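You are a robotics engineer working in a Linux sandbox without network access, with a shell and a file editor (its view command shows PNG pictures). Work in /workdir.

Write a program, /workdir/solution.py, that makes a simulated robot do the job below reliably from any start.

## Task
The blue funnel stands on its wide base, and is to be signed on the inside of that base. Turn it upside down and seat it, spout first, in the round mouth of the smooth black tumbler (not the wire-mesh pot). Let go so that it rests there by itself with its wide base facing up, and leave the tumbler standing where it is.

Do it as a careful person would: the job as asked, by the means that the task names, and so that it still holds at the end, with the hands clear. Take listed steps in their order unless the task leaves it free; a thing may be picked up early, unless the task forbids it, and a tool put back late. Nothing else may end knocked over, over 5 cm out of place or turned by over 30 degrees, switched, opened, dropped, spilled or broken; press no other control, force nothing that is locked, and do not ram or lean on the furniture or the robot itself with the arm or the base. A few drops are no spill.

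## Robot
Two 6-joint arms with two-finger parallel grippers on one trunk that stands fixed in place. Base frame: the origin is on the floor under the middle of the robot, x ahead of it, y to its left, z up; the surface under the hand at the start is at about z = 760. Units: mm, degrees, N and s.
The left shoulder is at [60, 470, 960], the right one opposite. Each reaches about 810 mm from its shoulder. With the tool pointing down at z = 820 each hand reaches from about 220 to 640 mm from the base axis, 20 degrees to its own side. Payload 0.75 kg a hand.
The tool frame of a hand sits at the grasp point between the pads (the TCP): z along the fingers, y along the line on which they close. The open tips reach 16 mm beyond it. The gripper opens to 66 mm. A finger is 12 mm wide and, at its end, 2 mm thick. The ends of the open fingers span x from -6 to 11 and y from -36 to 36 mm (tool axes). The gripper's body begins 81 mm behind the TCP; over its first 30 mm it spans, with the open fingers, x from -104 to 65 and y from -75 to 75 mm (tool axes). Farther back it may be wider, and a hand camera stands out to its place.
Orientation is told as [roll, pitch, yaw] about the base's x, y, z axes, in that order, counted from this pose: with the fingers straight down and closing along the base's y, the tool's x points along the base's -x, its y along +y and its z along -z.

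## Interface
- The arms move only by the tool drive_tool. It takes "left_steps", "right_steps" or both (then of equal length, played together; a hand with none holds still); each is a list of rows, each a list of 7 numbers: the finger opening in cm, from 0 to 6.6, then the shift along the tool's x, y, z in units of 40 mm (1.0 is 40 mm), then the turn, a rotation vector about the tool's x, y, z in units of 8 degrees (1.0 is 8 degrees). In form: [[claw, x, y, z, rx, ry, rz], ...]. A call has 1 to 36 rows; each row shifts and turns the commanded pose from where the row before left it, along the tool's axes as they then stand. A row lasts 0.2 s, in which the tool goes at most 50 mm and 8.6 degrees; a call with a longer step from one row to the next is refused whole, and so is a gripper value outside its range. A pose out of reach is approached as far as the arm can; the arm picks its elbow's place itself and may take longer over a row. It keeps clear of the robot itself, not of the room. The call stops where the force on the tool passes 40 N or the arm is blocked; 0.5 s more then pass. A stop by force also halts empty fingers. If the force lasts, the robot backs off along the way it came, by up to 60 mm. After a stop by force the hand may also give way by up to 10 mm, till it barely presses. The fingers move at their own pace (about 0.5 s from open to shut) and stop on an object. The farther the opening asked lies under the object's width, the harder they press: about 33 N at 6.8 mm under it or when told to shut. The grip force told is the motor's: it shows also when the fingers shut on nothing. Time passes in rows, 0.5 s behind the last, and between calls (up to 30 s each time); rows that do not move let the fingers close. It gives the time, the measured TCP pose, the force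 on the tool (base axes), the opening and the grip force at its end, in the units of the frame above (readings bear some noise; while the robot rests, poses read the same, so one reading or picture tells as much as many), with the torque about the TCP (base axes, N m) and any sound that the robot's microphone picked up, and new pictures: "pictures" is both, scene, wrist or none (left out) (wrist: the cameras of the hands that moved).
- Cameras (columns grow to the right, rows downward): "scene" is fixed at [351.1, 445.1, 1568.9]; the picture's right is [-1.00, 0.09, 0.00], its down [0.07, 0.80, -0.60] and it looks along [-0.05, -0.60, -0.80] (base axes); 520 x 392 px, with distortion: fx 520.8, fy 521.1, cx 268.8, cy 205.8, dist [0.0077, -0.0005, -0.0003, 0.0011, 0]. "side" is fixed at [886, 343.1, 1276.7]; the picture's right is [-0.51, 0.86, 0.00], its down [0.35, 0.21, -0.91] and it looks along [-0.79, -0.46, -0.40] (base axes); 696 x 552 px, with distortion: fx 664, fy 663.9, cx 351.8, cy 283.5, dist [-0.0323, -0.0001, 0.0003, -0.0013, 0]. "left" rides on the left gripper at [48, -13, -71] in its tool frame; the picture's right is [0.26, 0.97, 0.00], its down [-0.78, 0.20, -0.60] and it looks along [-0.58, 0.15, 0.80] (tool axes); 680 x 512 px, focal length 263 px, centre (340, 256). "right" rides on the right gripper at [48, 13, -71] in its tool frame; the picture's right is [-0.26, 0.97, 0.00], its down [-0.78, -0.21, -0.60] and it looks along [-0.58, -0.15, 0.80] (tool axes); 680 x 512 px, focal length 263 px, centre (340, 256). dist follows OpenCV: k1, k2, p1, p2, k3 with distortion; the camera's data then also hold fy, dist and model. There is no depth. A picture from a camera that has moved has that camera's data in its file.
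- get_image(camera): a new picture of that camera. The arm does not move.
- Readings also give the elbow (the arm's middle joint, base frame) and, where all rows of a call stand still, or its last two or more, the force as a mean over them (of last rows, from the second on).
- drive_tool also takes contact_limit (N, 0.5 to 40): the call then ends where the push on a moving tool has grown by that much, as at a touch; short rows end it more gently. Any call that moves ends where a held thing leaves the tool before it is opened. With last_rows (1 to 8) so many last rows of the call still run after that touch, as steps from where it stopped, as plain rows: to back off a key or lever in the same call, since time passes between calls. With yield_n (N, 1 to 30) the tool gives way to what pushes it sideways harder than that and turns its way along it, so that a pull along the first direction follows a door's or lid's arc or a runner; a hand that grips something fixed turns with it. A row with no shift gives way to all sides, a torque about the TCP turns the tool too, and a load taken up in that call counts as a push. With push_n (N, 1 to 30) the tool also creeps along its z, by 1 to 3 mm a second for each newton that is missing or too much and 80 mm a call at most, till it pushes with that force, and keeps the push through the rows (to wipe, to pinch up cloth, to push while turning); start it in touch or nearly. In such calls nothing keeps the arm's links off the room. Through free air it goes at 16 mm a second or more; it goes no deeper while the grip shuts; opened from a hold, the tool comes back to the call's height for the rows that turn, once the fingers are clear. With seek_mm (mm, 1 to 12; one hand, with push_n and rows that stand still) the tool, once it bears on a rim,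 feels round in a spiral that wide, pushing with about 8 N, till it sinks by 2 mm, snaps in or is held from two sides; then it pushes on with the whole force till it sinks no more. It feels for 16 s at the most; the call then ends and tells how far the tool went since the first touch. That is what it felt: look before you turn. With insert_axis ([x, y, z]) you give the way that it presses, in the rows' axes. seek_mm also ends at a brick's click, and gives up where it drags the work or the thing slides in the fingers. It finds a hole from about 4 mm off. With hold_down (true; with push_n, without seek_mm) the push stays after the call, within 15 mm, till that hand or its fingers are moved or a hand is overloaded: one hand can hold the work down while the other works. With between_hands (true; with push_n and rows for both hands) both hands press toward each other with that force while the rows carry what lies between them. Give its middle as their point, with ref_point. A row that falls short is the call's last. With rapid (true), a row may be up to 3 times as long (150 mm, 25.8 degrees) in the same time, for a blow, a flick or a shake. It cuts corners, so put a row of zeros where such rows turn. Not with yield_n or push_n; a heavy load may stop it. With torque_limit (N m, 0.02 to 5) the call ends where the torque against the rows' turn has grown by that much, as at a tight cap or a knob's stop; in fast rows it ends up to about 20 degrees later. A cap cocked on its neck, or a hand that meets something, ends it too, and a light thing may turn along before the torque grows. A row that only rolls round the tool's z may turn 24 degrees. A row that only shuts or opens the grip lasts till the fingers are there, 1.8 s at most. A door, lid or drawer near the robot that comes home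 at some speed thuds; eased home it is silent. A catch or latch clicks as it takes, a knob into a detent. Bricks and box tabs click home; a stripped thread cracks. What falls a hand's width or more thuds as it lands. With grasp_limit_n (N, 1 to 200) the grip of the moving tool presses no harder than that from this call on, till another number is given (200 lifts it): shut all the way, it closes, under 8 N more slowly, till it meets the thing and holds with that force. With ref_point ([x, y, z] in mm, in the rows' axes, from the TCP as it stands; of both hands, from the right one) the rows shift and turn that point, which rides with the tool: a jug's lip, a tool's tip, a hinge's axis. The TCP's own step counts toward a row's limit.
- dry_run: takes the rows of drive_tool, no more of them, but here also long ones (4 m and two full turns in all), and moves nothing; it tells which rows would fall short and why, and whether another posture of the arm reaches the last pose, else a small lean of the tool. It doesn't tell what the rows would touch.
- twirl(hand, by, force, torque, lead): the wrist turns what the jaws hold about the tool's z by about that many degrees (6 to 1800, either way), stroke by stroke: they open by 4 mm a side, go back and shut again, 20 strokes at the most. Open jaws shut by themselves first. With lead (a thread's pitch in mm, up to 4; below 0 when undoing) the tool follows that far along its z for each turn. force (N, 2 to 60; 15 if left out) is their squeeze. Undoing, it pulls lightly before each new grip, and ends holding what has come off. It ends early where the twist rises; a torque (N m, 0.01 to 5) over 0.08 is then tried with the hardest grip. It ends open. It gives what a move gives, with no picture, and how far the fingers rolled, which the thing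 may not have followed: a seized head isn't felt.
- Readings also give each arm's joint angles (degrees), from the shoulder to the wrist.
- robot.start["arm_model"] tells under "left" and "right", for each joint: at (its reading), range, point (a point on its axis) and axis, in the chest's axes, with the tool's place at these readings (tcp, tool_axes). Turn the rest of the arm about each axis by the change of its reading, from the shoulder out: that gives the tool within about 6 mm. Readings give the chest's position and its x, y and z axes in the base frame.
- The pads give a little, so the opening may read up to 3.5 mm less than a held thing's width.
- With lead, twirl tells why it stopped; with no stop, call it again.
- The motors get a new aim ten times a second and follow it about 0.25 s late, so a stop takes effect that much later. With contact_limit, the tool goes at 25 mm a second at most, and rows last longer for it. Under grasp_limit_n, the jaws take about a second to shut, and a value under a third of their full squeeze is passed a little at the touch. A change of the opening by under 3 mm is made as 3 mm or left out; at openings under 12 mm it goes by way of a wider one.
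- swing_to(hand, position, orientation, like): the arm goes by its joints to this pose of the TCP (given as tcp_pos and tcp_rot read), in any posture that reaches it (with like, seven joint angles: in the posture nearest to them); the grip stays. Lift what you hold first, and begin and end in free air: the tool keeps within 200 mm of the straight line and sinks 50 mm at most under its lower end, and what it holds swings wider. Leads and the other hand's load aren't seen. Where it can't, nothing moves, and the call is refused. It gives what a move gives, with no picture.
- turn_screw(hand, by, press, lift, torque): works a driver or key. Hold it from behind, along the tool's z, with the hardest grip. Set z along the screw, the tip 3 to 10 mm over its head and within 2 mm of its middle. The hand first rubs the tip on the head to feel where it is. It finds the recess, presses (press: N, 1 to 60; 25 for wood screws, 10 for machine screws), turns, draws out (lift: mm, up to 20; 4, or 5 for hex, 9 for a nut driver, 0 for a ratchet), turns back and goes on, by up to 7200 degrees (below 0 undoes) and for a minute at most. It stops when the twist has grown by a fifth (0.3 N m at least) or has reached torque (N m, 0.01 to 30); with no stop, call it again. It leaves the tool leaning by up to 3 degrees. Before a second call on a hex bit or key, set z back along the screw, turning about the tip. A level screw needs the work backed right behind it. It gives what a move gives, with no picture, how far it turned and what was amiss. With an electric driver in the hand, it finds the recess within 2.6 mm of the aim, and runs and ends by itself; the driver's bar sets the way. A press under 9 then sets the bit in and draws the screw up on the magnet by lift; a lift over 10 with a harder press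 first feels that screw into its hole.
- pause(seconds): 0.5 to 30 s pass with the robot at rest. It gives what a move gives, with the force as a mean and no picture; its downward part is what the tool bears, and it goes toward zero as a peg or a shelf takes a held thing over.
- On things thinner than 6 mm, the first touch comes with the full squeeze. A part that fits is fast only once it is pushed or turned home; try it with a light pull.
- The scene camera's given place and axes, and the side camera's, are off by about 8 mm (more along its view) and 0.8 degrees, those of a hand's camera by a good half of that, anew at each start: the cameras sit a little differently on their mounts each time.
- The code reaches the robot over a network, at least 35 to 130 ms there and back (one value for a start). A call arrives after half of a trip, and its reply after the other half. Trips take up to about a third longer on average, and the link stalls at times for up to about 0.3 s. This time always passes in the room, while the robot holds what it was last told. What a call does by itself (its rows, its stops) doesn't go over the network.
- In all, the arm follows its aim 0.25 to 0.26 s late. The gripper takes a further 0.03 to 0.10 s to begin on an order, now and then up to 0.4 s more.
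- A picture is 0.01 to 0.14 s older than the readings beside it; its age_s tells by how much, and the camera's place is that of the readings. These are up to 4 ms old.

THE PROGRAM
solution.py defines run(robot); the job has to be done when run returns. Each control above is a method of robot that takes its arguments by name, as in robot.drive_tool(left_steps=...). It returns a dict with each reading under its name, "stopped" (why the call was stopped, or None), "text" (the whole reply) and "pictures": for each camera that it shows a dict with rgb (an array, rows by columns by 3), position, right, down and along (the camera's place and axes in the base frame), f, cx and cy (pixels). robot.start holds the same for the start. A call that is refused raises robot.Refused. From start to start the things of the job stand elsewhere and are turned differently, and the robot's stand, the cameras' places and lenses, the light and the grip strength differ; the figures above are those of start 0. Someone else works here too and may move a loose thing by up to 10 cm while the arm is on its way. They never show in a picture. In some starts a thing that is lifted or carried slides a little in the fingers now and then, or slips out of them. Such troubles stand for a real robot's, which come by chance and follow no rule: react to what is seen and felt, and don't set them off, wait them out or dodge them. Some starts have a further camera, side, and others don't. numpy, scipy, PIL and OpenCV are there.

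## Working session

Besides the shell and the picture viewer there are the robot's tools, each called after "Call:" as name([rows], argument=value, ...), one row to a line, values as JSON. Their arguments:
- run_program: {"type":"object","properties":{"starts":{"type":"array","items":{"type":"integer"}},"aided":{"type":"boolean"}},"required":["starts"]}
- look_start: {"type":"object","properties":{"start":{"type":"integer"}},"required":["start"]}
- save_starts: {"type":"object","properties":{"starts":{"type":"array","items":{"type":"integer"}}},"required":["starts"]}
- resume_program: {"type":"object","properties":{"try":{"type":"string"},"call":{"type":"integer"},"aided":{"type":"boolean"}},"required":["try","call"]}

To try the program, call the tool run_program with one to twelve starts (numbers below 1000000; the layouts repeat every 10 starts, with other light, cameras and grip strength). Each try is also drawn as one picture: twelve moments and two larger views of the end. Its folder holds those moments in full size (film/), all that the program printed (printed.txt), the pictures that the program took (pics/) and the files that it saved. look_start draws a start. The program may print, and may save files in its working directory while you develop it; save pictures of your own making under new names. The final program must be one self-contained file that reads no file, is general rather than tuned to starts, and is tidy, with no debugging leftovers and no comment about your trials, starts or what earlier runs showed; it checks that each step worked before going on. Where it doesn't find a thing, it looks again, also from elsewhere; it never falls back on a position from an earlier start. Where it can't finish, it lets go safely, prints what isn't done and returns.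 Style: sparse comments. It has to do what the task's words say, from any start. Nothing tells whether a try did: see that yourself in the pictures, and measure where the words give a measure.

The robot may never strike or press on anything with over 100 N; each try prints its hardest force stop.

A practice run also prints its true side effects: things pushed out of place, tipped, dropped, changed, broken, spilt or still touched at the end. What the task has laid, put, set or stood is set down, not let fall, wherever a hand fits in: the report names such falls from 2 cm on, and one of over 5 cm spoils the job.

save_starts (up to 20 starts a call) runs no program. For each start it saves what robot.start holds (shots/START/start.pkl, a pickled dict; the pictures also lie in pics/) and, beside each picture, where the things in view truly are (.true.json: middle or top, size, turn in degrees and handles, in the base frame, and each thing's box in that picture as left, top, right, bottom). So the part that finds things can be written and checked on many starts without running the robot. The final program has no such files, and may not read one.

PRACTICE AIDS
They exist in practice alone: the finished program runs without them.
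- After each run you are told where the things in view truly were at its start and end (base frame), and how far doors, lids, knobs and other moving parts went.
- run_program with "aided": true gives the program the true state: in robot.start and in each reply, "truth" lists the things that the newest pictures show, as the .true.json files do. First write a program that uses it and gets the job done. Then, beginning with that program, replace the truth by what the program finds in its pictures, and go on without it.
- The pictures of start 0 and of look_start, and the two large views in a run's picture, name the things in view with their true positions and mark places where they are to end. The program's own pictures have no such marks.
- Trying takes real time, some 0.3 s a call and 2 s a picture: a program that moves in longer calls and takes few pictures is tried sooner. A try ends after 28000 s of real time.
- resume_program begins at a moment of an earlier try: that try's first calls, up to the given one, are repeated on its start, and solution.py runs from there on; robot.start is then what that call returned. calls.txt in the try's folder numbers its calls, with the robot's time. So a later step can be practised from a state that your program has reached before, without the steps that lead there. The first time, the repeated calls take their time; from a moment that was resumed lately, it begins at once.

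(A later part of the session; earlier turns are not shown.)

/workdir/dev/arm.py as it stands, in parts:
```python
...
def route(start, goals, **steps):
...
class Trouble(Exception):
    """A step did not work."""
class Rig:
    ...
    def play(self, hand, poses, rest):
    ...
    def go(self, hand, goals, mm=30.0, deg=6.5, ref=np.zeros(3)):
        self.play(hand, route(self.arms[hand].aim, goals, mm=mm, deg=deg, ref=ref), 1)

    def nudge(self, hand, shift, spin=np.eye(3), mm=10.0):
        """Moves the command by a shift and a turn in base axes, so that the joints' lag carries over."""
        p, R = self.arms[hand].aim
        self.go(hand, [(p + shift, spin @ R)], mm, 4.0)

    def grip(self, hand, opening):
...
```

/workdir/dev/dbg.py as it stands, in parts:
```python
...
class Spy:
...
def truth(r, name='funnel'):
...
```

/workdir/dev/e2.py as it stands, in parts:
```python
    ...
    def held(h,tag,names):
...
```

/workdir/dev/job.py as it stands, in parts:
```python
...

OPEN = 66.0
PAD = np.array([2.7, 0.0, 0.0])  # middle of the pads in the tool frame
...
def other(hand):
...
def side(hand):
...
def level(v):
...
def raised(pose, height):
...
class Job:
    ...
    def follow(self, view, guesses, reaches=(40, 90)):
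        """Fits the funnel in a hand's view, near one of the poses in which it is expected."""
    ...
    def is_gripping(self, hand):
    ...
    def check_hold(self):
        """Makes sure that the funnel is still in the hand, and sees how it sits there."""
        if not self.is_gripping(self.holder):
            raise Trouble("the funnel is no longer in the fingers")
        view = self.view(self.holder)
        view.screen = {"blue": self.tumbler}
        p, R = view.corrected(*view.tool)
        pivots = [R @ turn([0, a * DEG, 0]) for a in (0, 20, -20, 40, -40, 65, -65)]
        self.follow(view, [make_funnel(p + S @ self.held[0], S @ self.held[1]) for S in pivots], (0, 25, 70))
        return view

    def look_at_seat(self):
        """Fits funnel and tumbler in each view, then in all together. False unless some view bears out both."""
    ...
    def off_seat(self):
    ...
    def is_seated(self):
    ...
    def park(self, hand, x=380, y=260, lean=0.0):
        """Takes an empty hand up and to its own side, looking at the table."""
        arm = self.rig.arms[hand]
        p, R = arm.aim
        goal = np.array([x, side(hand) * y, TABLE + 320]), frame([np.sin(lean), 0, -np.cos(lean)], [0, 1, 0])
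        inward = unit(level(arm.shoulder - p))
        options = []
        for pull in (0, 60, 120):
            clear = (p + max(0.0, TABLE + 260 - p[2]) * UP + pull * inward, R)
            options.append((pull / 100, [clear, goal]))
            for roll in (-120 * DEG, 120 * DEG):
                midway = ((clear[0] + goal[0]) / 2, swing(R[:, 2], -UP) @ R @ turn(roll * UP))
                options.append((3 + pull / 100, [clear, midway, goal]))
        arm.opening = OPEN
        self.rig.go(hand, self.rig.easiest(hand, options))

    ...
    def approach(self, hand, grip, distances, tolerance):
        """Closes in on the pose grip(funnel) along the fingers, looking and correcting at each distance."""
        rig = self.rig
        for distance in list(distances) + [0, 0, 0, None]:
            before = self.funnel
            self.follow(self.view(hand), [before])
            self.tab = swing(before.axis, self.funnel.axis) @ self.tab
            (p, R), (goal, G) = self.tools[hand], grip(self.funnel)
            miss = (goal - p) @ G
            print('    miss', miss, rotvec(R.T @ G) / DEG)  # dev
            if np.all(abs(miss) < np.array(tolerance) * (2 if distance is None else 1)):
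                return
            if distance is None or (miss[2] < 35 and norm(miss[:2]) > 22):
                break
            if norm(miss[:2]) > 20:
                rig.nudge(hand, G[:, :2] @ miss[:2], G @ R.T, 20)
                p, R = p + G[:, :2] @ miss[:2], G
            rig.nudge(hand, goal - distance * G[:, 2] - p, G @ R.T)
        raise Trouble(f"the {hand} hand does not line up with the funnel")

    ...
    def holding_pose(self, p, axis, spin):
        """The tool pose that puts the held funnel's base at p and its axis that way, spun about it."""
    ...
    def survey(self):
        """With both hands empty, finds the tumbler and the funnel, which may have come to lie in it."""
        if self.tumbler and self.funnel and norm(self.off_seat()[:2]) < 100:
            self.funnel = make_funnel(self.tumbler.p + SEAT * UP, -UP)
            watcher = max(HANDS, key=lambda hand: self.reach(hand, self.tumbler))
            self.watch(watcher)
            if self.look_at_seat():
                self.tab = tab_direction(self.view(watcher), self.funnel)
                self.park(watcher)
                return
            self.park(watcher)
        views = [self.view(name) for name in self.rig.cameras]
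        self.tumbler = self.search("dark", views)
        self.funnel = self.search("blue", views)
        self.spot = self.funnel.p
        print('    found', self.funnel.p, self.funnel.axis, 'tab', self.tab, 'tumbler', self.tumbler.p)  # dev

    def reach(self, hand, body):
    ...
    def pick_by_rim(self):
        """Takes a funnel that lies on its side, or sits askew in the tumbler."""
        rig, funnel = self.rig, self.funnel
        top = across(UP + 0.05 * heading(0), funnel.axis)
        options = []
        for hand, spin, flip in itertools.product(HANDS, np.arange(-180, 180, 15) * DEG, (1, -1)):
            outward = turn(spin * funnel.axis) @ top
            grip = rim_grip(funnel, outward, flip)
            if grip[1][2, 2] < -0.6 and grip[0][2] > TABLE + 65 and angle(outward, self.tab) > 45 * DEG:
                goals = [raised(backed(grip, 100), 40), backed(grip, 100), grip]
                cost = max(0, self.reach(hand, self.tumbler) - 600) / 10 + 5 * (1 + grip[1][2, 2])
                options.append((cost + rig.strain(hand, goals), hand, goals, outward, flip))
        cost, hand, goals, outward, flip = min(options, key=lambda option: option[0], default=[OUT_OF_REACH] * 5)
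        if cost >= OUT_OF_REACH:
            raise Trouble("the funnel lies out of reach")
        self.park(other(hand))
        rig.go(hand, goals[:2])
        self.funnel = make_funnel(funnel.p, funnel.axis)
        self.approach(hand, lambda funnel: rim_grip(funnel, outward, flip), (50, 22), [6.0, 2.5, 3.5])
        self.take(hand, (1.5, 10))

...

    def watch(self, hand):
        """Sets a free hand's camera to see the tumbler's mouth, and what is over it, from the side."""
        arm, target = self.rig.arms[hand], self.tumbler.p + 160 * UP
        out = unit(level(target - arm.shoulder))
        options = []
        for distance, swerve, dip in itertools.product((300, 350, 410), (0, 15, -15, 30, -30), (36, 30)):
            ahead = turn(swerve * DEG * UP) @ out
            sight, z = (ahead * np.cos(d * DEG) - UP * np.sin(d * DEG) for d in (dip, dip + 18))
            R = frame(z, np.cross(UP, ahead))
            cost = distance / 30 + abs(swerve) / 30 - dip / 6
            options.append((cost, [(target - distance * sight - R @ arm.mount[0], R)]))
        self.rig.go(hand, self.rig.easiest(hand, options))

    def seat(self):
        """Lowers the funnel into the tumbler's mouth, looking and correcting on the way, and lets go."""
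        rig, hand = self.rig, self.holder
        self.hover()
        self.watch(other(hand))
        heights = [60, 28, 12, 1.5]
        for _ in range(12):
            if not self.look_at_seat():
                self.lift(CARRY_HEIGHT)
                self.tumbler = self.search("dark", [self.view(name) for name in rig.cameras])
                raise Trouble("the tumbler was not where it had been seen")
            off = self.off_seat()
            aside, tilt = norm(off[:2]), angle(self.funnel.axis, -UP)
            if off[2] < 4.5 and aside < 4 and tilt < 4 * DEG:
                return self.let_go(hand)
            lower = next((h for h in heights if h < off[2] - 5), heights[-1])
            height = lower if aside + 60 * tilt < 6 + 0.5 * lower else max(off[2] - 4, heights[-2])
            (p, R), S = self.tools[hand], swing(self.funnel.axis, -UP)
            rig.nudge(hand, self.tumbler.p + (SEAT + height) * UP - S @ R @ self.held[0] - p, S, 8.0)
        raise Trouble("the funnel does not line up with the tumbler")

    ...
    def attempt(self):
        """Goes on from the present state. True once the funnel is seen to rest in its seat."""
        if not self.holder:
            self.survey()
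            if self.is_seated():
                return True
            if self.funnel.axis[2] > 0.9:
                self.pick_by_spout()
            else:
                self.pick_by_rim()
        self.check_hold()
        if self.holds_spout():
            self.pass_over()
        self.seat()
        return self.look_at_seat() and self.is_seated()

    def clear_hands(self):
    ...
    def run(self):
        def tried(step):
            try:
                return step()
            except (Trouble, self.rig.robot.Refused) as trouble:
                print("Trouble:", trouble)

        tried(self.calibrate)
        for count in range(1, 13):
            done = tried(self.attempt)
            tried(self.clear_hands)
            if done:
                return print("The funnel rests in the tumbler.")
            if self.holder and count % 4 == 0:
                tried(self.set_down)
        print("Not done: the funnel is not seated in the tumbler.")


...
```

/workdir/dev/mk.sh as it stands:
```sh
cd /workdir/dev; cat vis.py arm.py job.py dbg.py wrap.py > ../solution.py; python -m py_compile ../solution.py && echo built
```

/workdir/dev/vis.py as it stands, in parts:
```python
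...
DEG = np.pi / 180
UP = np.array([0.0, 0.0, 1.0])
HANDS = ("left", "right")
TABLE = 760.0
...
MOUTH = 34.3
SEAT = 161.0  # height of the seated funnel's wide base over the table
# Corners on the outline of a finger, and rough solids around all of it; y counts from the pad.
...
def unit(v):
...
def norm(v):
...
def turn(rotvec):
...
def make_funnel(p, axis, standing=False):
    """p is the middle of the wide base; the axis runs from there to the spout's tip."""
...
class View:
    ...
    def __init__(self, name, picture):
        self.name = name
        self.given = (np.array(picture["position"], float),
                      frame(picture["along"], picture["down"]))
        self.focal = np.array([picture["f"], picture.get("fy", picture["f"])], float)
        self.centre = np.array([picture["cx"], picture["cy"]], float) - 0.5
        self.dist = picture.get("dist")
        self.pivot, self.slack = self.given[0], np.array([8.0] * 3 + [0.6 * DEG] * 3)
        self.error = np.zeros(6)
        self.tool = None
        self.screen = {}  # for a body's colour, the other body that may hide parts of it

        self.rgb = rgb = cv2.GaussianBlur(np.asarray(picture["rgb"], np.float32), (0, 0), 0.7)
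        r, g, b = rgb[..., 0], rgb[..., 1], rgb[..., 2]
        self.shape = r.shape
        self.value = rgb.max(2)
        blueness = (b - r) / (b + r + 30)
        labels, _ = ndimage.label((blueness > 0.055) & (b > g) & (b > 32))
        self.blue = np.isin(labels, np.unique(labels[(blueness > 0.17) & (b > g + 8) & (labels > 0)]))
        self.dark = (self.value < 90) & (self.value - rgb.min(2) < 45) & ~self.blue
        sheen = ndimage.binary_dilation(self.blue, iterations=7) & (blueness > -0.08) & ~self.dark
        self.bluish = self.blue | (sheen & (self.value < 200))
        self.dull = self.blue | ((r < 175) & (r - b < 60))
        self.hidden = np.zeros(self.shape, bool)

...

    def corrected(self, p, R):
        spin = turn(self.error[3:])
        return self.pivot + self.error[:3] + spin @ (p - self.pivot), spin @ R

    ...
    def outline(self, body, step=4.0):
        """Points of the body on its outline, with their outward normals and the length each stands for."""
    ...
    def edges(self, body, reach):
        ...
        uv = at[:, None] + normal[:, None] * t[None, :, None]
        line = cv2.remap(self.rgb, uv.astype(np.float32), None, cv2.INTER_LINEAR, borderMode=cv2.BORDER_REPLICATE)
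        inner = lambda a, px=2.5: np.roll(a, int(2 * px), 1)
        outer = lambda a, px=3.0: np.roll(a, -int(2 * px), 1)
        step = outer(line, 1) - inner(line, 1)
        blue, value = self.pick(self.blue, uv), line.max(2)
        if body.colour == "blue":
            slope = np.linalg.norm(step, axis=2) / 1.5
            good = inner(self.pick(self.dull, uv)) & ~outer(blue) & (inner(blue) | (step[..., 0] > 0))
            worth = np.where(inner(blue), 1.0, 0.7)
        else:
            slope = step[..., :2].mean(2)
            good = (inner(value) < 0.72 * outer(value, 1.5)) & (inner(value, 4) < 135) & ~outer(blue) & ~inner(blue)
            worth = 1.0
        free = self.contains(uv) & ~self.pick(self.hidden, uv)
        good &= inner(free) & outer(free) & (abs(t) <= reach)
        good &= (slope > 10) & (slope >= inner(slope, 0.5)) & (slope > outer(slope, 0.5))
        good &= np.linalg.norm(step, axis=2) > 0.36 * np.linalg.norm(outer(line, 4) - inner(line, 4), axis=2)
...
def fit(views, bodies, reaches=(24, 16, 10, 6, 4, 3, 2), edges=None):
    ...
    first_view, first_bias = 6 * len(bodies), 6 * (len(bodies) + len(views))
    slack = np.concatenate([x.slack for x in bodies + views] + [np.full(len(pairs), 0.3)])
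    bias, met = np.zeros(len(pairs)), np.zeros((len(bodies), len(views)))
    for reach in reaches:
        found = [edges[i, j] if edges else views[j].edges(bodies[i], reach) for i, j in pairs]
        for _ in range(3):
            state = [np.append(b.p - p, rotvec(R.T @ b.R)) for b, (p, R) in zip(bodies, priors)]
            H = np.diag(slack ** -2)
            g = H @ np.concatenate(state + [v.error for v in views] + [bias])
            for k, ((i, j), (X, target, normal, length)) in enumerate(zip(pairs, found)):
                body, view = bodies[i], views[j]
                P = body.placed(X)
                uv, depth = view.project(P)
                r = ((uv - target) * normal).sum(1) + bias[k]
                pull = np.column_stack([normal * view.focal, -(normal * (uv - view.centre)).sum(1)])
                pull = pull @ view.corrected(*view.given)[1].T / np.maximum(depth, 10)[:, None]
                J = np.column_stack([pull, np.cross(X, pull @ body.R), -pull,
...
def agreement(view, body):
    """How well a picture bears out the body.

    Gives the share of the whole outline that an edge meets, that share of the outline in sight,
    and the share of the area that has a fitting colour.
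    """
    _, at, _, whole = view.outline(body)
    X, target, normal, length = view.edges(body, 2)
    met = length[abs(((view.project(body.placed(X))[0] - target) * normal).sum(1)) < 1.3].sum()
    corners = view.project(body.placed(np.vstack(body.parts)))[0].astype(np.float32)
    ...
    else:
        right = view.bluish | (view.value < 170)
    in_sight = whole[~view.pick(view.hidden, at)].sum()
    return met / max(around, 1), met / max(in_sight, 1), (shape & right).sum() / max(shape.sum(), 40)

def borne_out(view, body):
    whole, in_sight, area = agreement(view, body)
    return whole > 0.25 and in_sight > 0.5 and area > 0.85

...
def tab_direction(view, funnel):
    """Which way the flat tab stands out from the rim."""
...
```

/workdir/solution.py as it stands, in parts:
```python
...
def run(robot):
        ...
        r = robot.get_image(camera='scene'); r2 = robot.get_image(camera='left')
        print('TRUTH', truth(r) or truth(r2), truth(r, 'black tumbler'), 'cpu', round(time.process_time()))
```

View /workdir/pics/v.png

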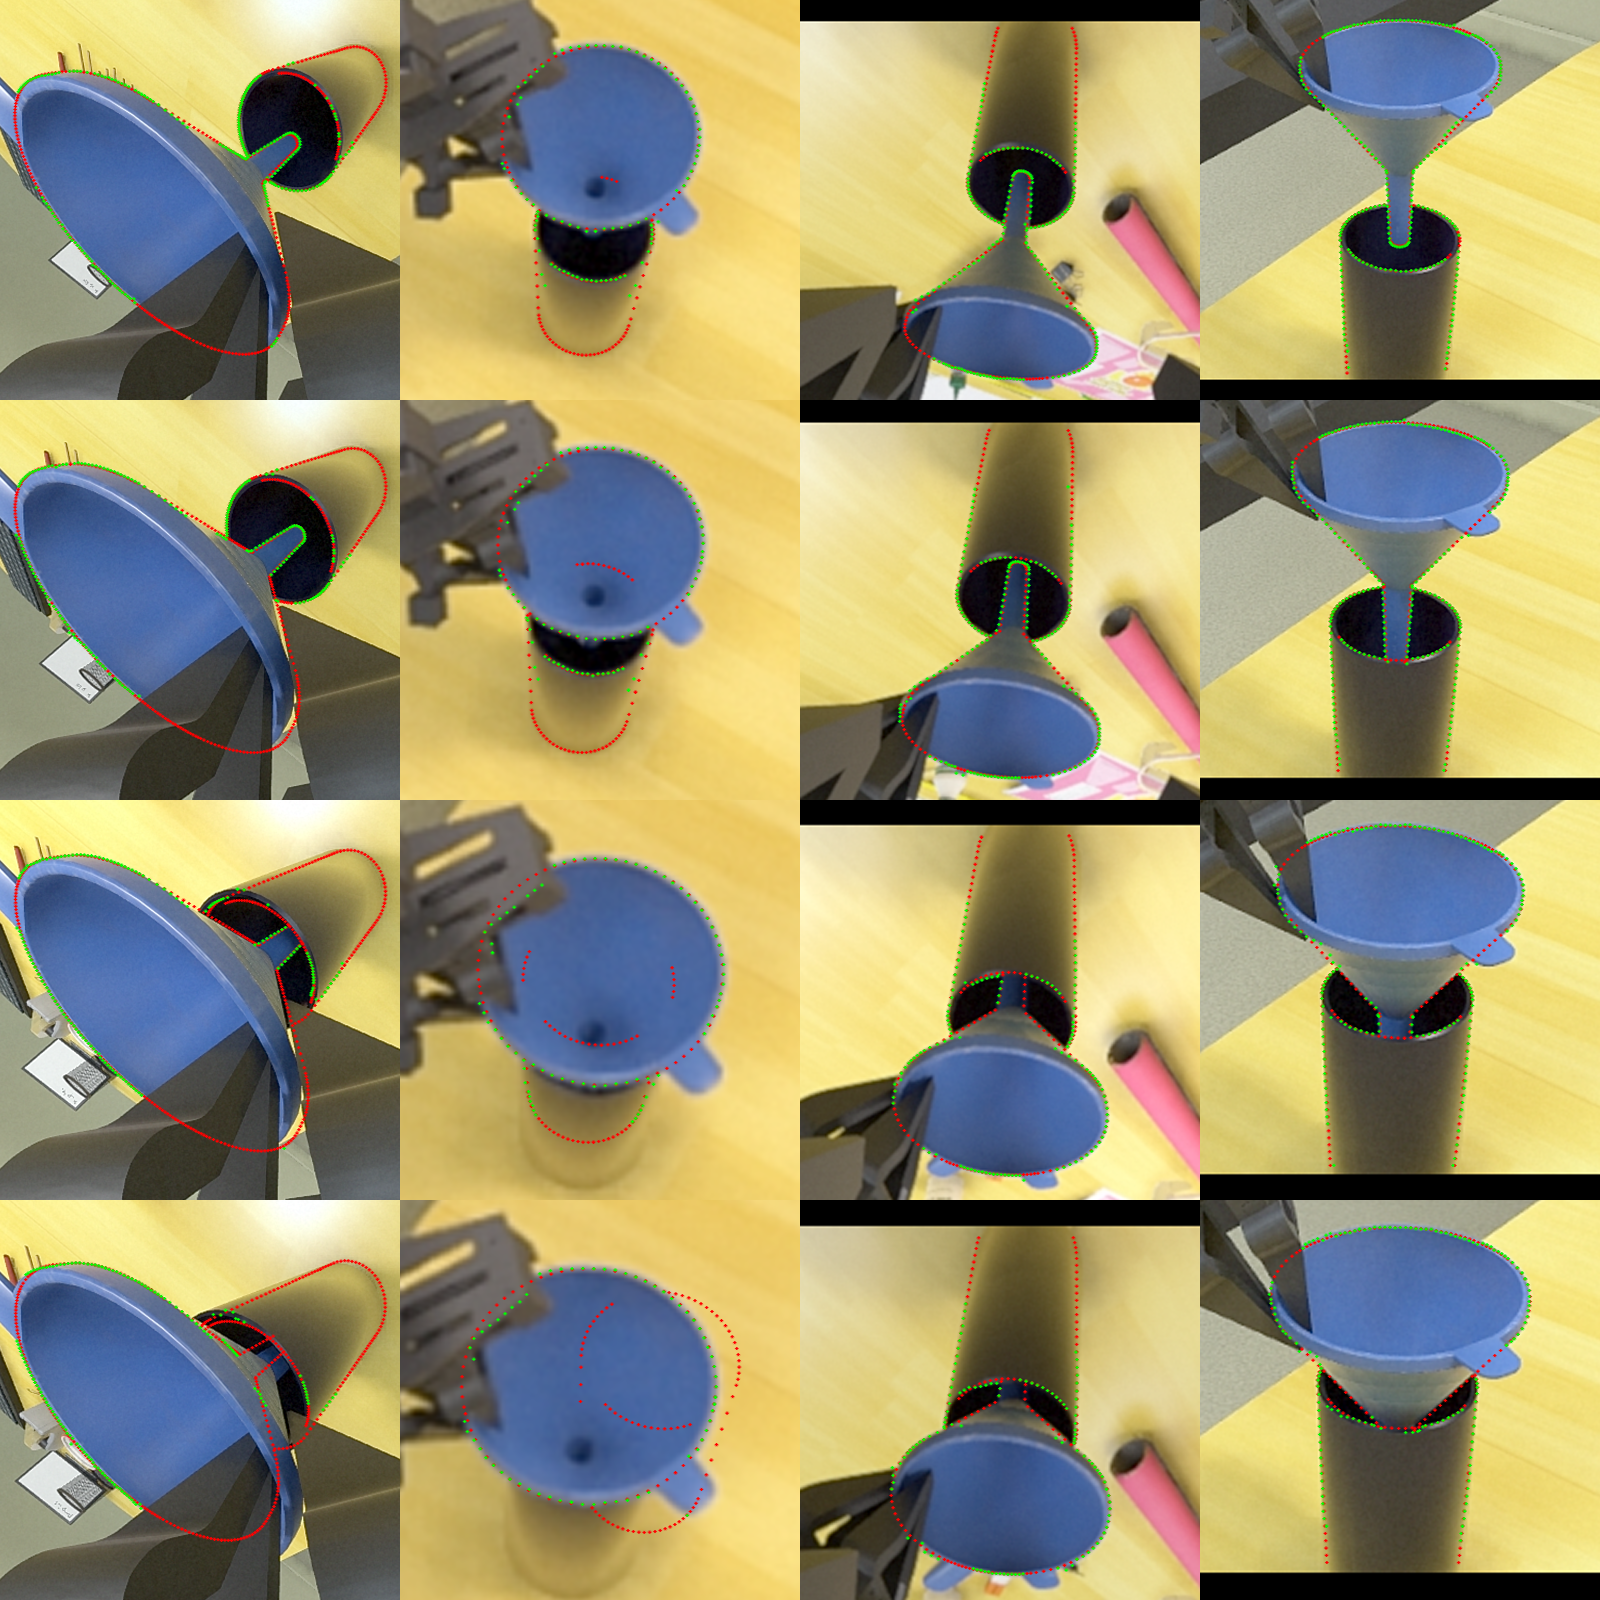

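```bash
cd /workdir/dev; python - <<'E'
s=open('vis.py').read()
s=s.replace("        self.error = np.zeros(6)\n","        self.error = self.prior = np.zeros(6)\n")
s=s.replace("[v.error for v in views] + [bias]","[v.error - v.prior for v in views] + [bias]")
s=s.replace('''    def corrected(self, p, R):''','''    def pinned(self):
        """This view, with its correction taken as known."""
        view = copy.copy(self)
        view.prior, view.slack = self.error, self.slack / 100
        return view

    def corrected(self, p, R):''')
s=s.replace("& (inner(blue) | (step[..., 0] > 0))\n","& (inner(blue) | (step[..., 0] > 0) | (outer(value) < 30))\n")
s=s.replace("    _, at, _, whole = view.outline(body)\n","    points, at, _, whole = view.outline(body)\n")
s=s.replace("""        right = view.bluish | (view.value < 170)
""","""        right = view.bluish | (view.value < 170)
        whole = whole * (points[:, 2] > 45)  # lower down the glossy wall mirrors the table
""")
s=s.replace("in_sight > 0.5 and area","in_sight > 0.47 and area")
open('vis.py','w').write(s)
s=open('job.py').read()
s=s.replace('''        self.follow(view, [make_funnel(p + S @ self.held[0], S @ self.held[1]) for S in pivots], (0, 25, 70))
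        return view
''','''        self.follow(view.pinned(), [make_funnel(p + S @ self.held[0], S @ self.held[1]) for S in pivots], (0, 25, 70))
        return view

    def reckon(self):
        """Moves the held funnel along with the hand's readings."""
        if not self.is_gripping(self.holder):
            raise Trouble("the funnel is no longer in the fingers")
        (p, R), error = self.rig.pose(self.holder), self.errors[self.holder]
        p, R = self.tools[self.holder] = p + error[:3], turn(error[3:]) @ R
        self.funnel = make_funnel(p + R @ self.held[0], R @ self.held[1])
        print('    reckon', self.off_seat(), 'axis', self.funnel.axis / DEG)  # dev
''')
s=s.replace('''        heights = [60, 28, 12, 1.5]
        for _ in range(12):
            if not self.look_at_seat():
''','''        heights = [62, 32, 13, 1.5]
        for _ in range(12):
            self.reckon()
            # Lower down, funnel and tumbler hide too much of each other.
            if self.off_seat()[2] > 24 and not self.look_at_seat():
''')
s=s.replace('''        options = []
        for (axis, height), spin in itertools.product(rests, np.arange(-180, 180, 30) * DEG):
            pose = self.holding_pose(np.append(self.spot[:2], TABLE + height + 4), axis, spin)
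            if pose[1][2, 2] < -0.6 and pose[0][2] > TABLE + 65:
                options.append((5 * (1 + pose[1][2, 2]), [raised(pose, 170), pose]))
''','''        away = level(self.spot - self.tumbler.p)
        spots = [self.tumbler.p + unit(away) * distance for distance in (max(norm(away), 150), 150)]
        options = []
        for spot, (axis, height), spin in itertools.product(spots, rests, np.arange(-180, 180, 30) * DEG):
            pose = self.holding_pose(spot - 30 * level(axis) + (height + 4) * UP, axis, spin)
            if pose[1][2, 2] < -0.6 and pose[0][2] > TABLE + 65:
                options.append((5 * (1 + pose[1][2, 2]), [raised(pose, 150), pose]))
''')
s=s.replace('''    def watch(self, hand):
''','''    def watch(self, hand, dip):
''')
s=s.replace("for distance, swerve, dip in itertools.product((300, 350, 410), (0, 15, -15, 30, -30), (36, 30)):","for distance, swerve, more in itertools.product((300, 350, 410), (0, 15, -15, 30, -30), (0, -6, 6, 12)):")
s=s.replace("for d in (dip, dip + 18))","for d in (dip + more, dip + more + 18))")
s=s.replace("cost = distance / 30 + abs(swerve) / 30 - dip / 6","cost = distance / 30 + abs(swerve) / 30 + abs(more) / 6")
s=s.replace("        self.watch(other(hand))\n","        self.watch(other(hand), 34)\n")
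s=s.replace('''            self.funnel = make_funnel(self.tumbler.p + SEAT * UP, -UP)
            watcher = max(HANDS, key=lambda hand: self.reach(hand, self.tumbler))
            self.watch(watcher)
            if self.look_at_seat():
                self.tab = tab_direction(self.view(watcher), self.funnel)
                self.park(watcher)
                return
            self.park(watcher)
''','''            self.funnel = make_funnel(self.tumbler.p + SEAT * UP, -UP)
            for hand in sorted(HANDS, key=lambda hand: -self.reach(hand, self.tumbler)):
                self.watch(hand, 24)
                if self.look_at_seat():
                    self.tab = tab_direction(self.view(hand), self.funnel)
                    return self.park(hand)
                self.park(hand)
''')
s=s.replace('''        """Goes on from the present state. True once the funnel is seen to rest in its seat."""''','''        """Goes on from the present state. True if the funnel is seen to rest in its seat."""''')
s=s.replace('''        self.seat()
        return self.look_at_seat() and self.is_seated()
''','''        self.seat()
''')
s=s.replace('''            done = tried(self.attempt)
            tried(self.clear_hands)
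            if done:
                return print("The funnel rests in the tumbler.")
''','''            if tried(self.attempt):
                return print("The funnel rests in the tumbler.")
            tried(self.clear_hands)
''')
s=s.replace("for count in range(1, 13):","for count in range(1, TRIES + 1):").replace("OPEN = 66.0","TRIES = 4\nOPEN = 66.0")
open('job.py','w').write(s)
s=open('arm.py').read()
s=s.replace('''        self.play(hand, route(self.arms[hand].aim, goals, mm=mm, deg=deg, ref=ref), 1)
''','''        self.play(hand, route(self.arms[hand].aim, goals, mm=mm, deg=deg, ref=ref), 1)
''')
open('arm.py','w').write(s)
E
sh mk.sh
```

```text
built
```

Call:
run_program(starts=[2], aided=true)

```text
start 2: the program ran to its end; ended at 101 s after 95 calls; force stops 0; side effects: none; picture: runs/008_start2/film.png
truly, at the start (base frame, mm): funnel middle [473.0, 220.0, 822.0], turned 114.0 degrees; black tumbler middle [480.0, -50.0, 823.0], turned 90.0 degrees
truly, at the end (base frame, mm): funnel middle [489.0, -52.0, 863.0], turned -16.0 degrees; black tumbler middle [480.0, -50.0, 823.0], turned 90.0 degrees; stapler arm middle [635.0, -279.0, 801.0], turned to -0.0 degrees (shut 0.0, open 9.0); stapler middle [635.0, -280.0, 776.0], turned 98.0 degrees; spare slat middle [605.0, 270.0, 762.0], turned 91.0 degrees; pencil middle [440.0, 510.0, 764.0], turned 110.0 degrees; glue nozzle cap middle [725.0, -430.0, 896.0], turned -110.0 degrees; scrap board middle [665.0, 270.0, 766.0], turned 88.0 degrees; marker pen middle [511.0, 545.0, 769.0], turned -76.0 degrees; binder clip handle middle [712.0, -189.0, 779.0], turned to -0.0 degrees (shut 0.0, open 42.0)
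truly, parts that move: stapler arm turns from 0 (shut) to 9 (open) degrees: -0 at the start, -0 to -0 on the way, -0 at the end; binder clip handle turns from 0 (shut) to 42 (open) degrees: -0 at the start, -0 to -0 on the way, -0 at the end; left glasses arm turns from 0 (shut) to 72 (open) degrees: 0 at the start, 0 to 0 on the way, 0 at the end
6] tumbler [486.4 -48.3 760. ]
  #70 t75.0 r n4 p[443. -88. 974.] q[ 43.  18.  87.   6.  45. -88.] F[-3. -2.  4.] gap 4.4/22.3  
    reckon [-3.8 -0.2 60. ] axis [  0.   -0.  -57.3]
  #71 right  #72 scene  #73 left  #74 side    met [('right', 0, 453, 555), ('right', 1, 192, 206), ('scene', 0, 127, 140), ('scene', 1, 41, 48), ('left', 0, 274, 338), ('left', 1, 238, 238), ('side', 0, 342, 401), ('side', 1, 305, 317)]
    seat [-1. -0. 60.] axis [ -0.1   0.2 -57.3] held [  2.9 -47.8  14.8] [ 1.9 48.8 87.3] tumbler [485.8 -48.5 760. ]
  #75 t77.5 r n5 p[446. -86. 947.] q[ 43.  21.  89.   7.  41. -89.] F[3. 3. 6.] gap 4.4/21.7  
    reckon [-0.5  2.4 33.6] axis [  0.2   0.1 -57.3]
  #76 right  #77 scene  #78 left  #79 side    met [('right', 0, 465, 547), ('scene', 0, 130, 135), ('left', 0, 262, 281), ('left', 1, 169, 185), ('side', 0, 301, 329), ('side', 1, 267, 271)]
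    seat [ 1.5  3.  32.8] axis [  0.5  -0.7 -57.3] held [  3.  -48.3  15.7] [ 1.9 48.4 87.5] tumbler [486.8 -49.6 760. ]
  #80 t79.8 r n4 p[445. -88. 928.] q[ 43.  22.  91.   8.  37. -90.] F[2. 3. 7.] gap 4.4/22.5  
    reckon [-2.4  0.5 14.1] axis [  0.3  -0.2 -57.3]
  #81 t81.0 r n3 p[446. -89. 918.] q[ 43.  22.  92.  10.  35. -92.] F[1. 2. 8.] gap 4.4/22.3  
    reckon [-0.6 -0.1  3.5] axis [  0.3   0.2 -57.3]
  #82 t82.4 r n2 p[446. -89. 914.] q[ 42.  23.  92.  10.  35. -92.] F[3. 4. 6.] gap 66.0/0.1  
  #83 t84.2 r n6 p[ 422. -112.  956.] q[ 42.  15.  96.   9.  41. -91.] F[13. 12. -3.] gap 66.0/0.1  
  #84 t89.7 r n23 p[ 381. -260. 1068.] q[33.  6. 82.  1. 94. 32.] F[ 0.  1. -9.] gap 66.0/0.0  
  #85 t92.7 l n12 p[ 381.  260. 1076.] q[33.  5. 81.  0. 94. 32.] F[-7.  4. -8.] gap 65.8/0.1  
  #86 t93.9 r n3 p[ 381. -260. 1069.] q[33.  5. 82.  1. 94. 33.] F[ 2.  2. -5.] gap 66.0/0.0  
  #87 t96.7 l n11 p[ 343.   73. 1033.] q[ 63.   1. 107. -39.  33.  53.] F[ 1. -1.  7.] gap 65.8/0.0  
  #88 scene  #89 right  #90 left  #91 side    met [('scene', 0, 167, 167), ('left', 0, 162, 185), ('left', 1, 166, 192), ('side', 0, 280, 289), ('side', 1, 194, 210)]
    seat [-0.5 -0.   5.4] axis [  0.3   0.6 -57.3] held [  3.  -48.3  15.7] [ 1.9 48.4 87.5] tumbler [488.6 -43.9 760. ]
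  #92 left  #93 t100.6 l n12 p[ 379.  262. 1080.] q[33.  4. 81.  0. 94. 33.] F[-12.   6.  -9.] gap 65.8/0.0  
The funnel rests in the tumbler.
TRUTH {'centre': [489.0, -52.0, 863.0], 'yaw': -16.0, 'tilt': 179, 'foot_top_z': [799.0, 927.0]} {'centre': [480.0, -50.0, 823.0], 'yaw': 90.0, 'tilt': 0, 'foot_top_z': [760.0, 885.0]} cpu 9
```

View /workdir/runs/008_start2/film.png

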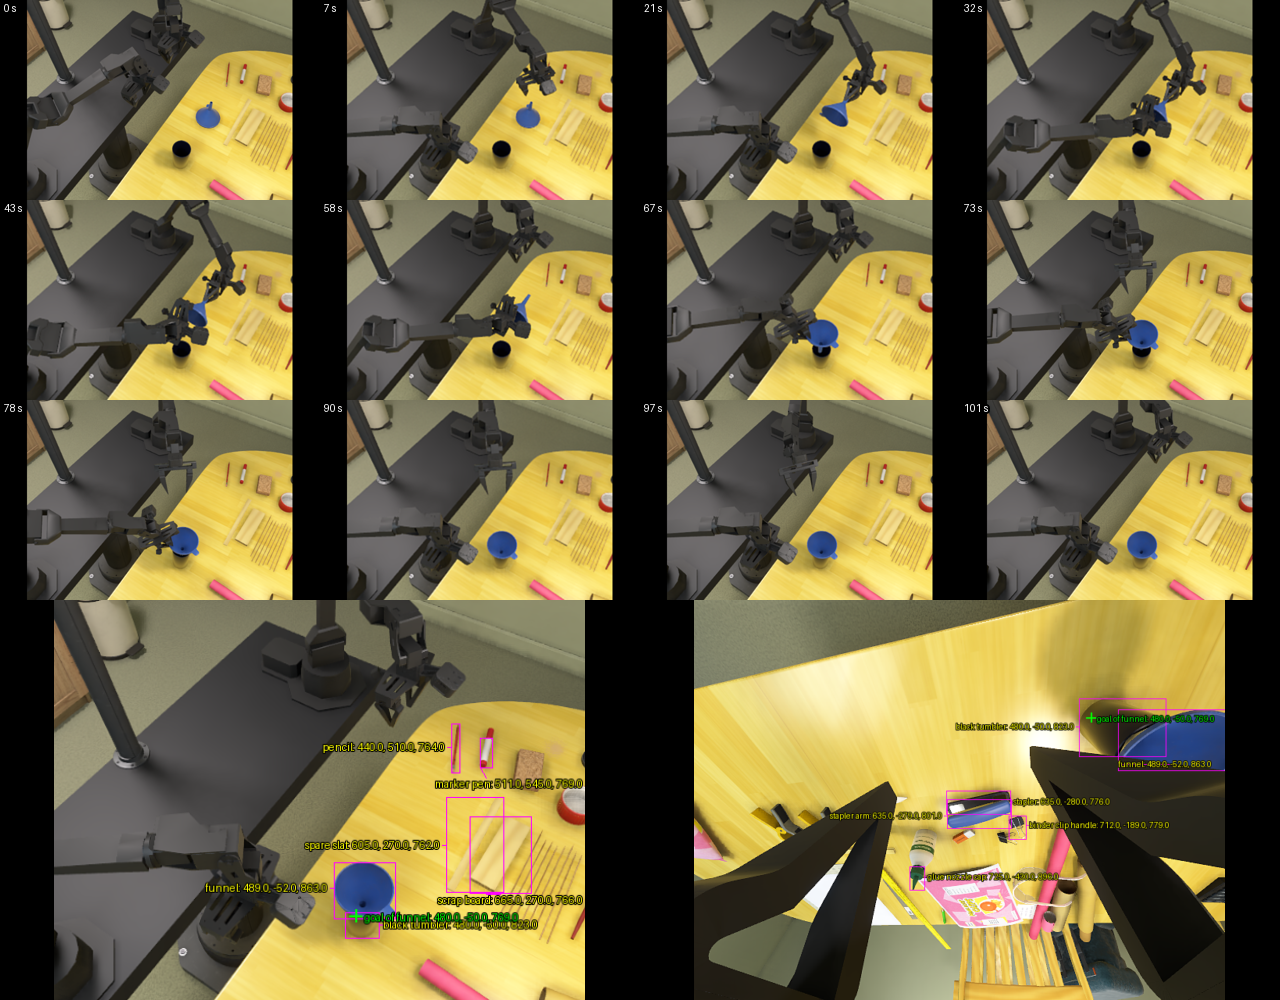

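```bash
cd /workdir/dev; sed -n 24,60p ../runs/008*/printed.txt | cut -c1-230
```

```text
  #32 right    miss [-0.6  0.1 -3.6] [ 0.7 -1.1 -0.7]
  #33 t33.4 r n2 p[ 478.   51. 1025.] q[41. 38. 61. 62. 45. 15.] F[16. 12.  3.] gap 66.0/0.0  
  #34 right    miss [-0.2 10.7 -5.3] [-0.6 -0.1  0.2]
Trouble: the right hand does not line up with the funnel
  #35 t35.4 r n6 p[ 472.  -10. 1050.] q[36. 27. 74. 64. 48.  9.] F[18. 15. -1.] gap 66.0/0.2  
  #36 t38.4 r n12 p[ 382. -258. 1070.] q[33.  5. 81.  1. 94. 33.] F[16. 10.  6.] gap 66.0/0.1  
  #37 left  #38 t39.8 l n2 p[485. 154. 992.] q[ 15.  32.  97. 100.  79. -40.] F[1. 1. 1.] gap 17.2/22.3  
  #39 left  #40 t43.2 r n13 p[ 480.  -19. 1094.] q[34. 30. 59. 54. 61. 20.] F[-19. -15.  -6.] gap 66.0/0.1  
  #41 left  #42 right    miss [ 14.1 -14.8  89.7] [-4.7 -3.9  2.3]
  #43 t44.8 r n3 p[ 470.  -19. 1061.] q[35. 26. 74. 64. 51. 11.] F[20. 13.  1.] gap 66.0/0.1  
  #44 t46.4 r n5 p[ 468.   13. 1063.] q[38. 29. 69. 63. 48. 13.] F[-16. -14.  -4.] gap 66.0/0.1  
  #45 right    miss [-3.9 -5.9 47. ] [-0.  -0.4  0.3]
  #46 t48.0 r n4 p[ 474.   33. 1048.] q[39. 34. 65. 63. 46. 14.] F[-17. -15.  -3.] gap 66.0/0.2  
  #47 right    miss [ 0.2 -2.4 21.7] [ 0.  -0.4 -0.3]
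  #48 t49.6 r n4 p[ 477.   50. 1036.] q[41. 37. 61. 62. 45. 15.] F[-17. -17.  -2.] gap 66.0/0.0  
  #49 right    miss [ 2.3 -0.5  0. ] [-0.4 -0.4 -1.3]
  #50 t51.1 r n2 p[ 477.   51. 1036.] q[41. 37. 61. 62. 45. 15.] F[-8. -7.  2.] gap 4.4/22.1  
  #51 right  #52 t52.7 l n2 p[485. 154. 991.] q[ 15.  33.  97. 100.  79. -40.] F[-4.  2.  1.] gap 65.8/0.1  
  #53 t54.5 l n6 p[488. 221. 979.] q[  6.  33. 100.  94.  86. -40.] F[15. -3. -7.] gap 65.8/0.1  
  #54 t58.5 l n17 p[ 381.  263. 1082.] q[32.  4. 81.  1. 95. 32.] F[-12.   8.  -8.] gap 65.8/0.1  
  #55 right  #56 t60.4 r n5 p[ 479.   52. 1085.] q[41. 37. 51. 53. 50. 28.] F[-13. -10.  -8.] gap 4.4/21.8  
  #57 right  #58 t66.6 r n26 p[ 441.  -98. 1022.] q[ 45.  16.  80.  -2.  56. -84.] F[15. 16.  4.] gap 4.4/22.4  
  #59 right  #60 t69.6 l n11 p[ 389.   75. 1065.] q[50.  6. 90.  2. 46. -3.] F[ 1. -2.  7.] gap 65.8/0.0  
    reckon [  2.1   1.1 109.6] axis [ -1.7  -0.1 -57.3]
  #61 right  #62 scene  #63 left  #64 side    met [('right', 0, 408, 432), ('right', 1, 166, 170), ('scene', 0, 147, 157), ('scene', 1, 57, 68), ('left', 0, 207, 273), ('left', 1, 283, 283), ('side', 0, 436, 445), ('side', 1, 309,
    seat [ -2.2  -9.4 109. ] axis [  2.9  -5.1 -57. ] held [  3.  -48.3  15.8] [ 1.9 48.2 87.6] tumbler [486.  -49.1 760. ]
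  #65 t72.7 r n8 p[439. -88. 996.] q[ 44.  16.  87.   6.  46. -87.] F[3. 3. 7.] gap 4.4/22.2  
    reckon [-6.6 -0.7 84.5] axis [  1.8   1.5 -57.2]
  #66 right  #67 scene  #68 left  #69 side    met [('right', 0, 433, 522), ('scene', 0, 138, 148), ('scene', 1, 53, 63), ('left', 0, 266, 320), ('left', 1, 266, 266), ('side', 0, 368, 433), ('side', 1, 333, 333)]
    seat [-4.7 -0.8 83.7] axis [  1.1   1.4 -57.3] held [  2.9 -48.5  15.8] [ 1.8 48.2 87.6] tumbler [486.4 -48.3 760. ]
  #70 t75.0 r n4 p[443. -88. 974.] q[ 43.  18.  87.   6.  45. -88.] F[-3. -2.  4.] gap 4.4/22.3  
    reckon [-3.8 -0.2 60. ] axis [  0.   -0.  -57.3]
  #71 right  #72 scene  #73 left  #74 side    met [('right', 0, 453, 555), ('right', 1, 192, 206), ('scene', 0, 127, 140), ('scene', 1, 41, 48), ('left', 0, 274, 338), ('left', 1, 238, 238), ('side', 0, 342, 401), ('side', 1, 305,
    seat [-1. -0. 60.] axis [ -0.1   0.2 -57.3] held [  2.9 -47.8  14.8] [ 1.9 48.8 87.3] tumbler [485.8 -48.5 760. ]
  #75 t77.5 r n5 p[446. -86. 947.] q[ 43.  21.  89.   7.  41. -89.] F[3. 3. 6.] gap 4.4/21.7  
    reckon [-0.5  2.4 33.6] axis [  0.2   0.1 -57.3]
  #76 right  #77 scene  #78 left  #79 side    met [('right', 0, 465, 547), ('scene', 0, 130, 135), ('left', 0, 262, 281), ('left', 1, 169, 185), ('side', 0, 301, 329), ('side', 1, 267, 271)]
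```

```bash
cd /workdir/dev; python - <<'E'
s=open('vis.py').read()
s=s.replace("SEAT = 161.0","SEAT = 166.0")
open('vis.py','w').write(s)
s=open('job.py').read()
s=s.replace('''            rig.nudge(hand, goal - distance * G[:, 2] - p, G @ R.T)
''','''            # The joints lag the same only if the hand keeps coming from the same side.
            run_up = 25 * G[:, 2] * (miss[2] - distance < 10)
            rig.nudge(hand, goal - distance * G[:, 2] - p, G @ R.T, run_up=run_up)
''')
s=s.replace("(50, 22), [6.0, 2.5, 3.5])","(50, 22), [6.0, 3.0, 4.0])")
s=s.replace("heights = [62, 32, 13, 1.5]","heights = [58, 28, 11, 1]").replace("self.off_seat()[2] > 24","self.off_seat()[2] > 20")
open('job.py','w').write(s)
s=open('arm.py').read()
s=s.replace('''    def nudge(self, hand, shift, spin=np.eye(3), mm=10.0):''','''    def nudge(self, hand, shift, spin=np.eye(3), mm=10.0, run_up=np.zeros(3)):''')
s=s.replace('''        self.go(hand, [(p + shift, spin @ R)], mm, 4.0)
''','''        before = [(p + shift - run_up, spin @ R)] * 2 if run_up.any() else []
        self.go(hand, before + [(p + shift, spin @ R)], mm, 4.0)
''')
open('arm.py','w').write(s)
s=open('wrap.py').read()
s=s.replace("print('TRUTH'","print('\\n' * 40 + ' ' * 1500 + '\\nTRUTH'") if 0 else s
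open('wrap.py','w').write(s)
E
cat > wrap.py <<'E'
_run = run
def run(robot):
    import sys, io, re
    spy = Spy(robot); out = sys.stdout; sys.stdout = log = open('full.txt', 'w')
    try: _run(spy)
    finally:
        sys.stdout = out; log.close()
        r = robot.get_image(camera='scene'); r2 = robot.get_image(camera='left')
        for m in re.findall(r'(?:#\d+ \S+)?(?:Trouble:|The funnel rests|Not done).*', open('full.txt').read()): print(m[:150])
        print('TRUTH', truth(r) or truth(r2), 'cpu', round(time.process_time()))
E
sh mk.sh
```

```text
built
```

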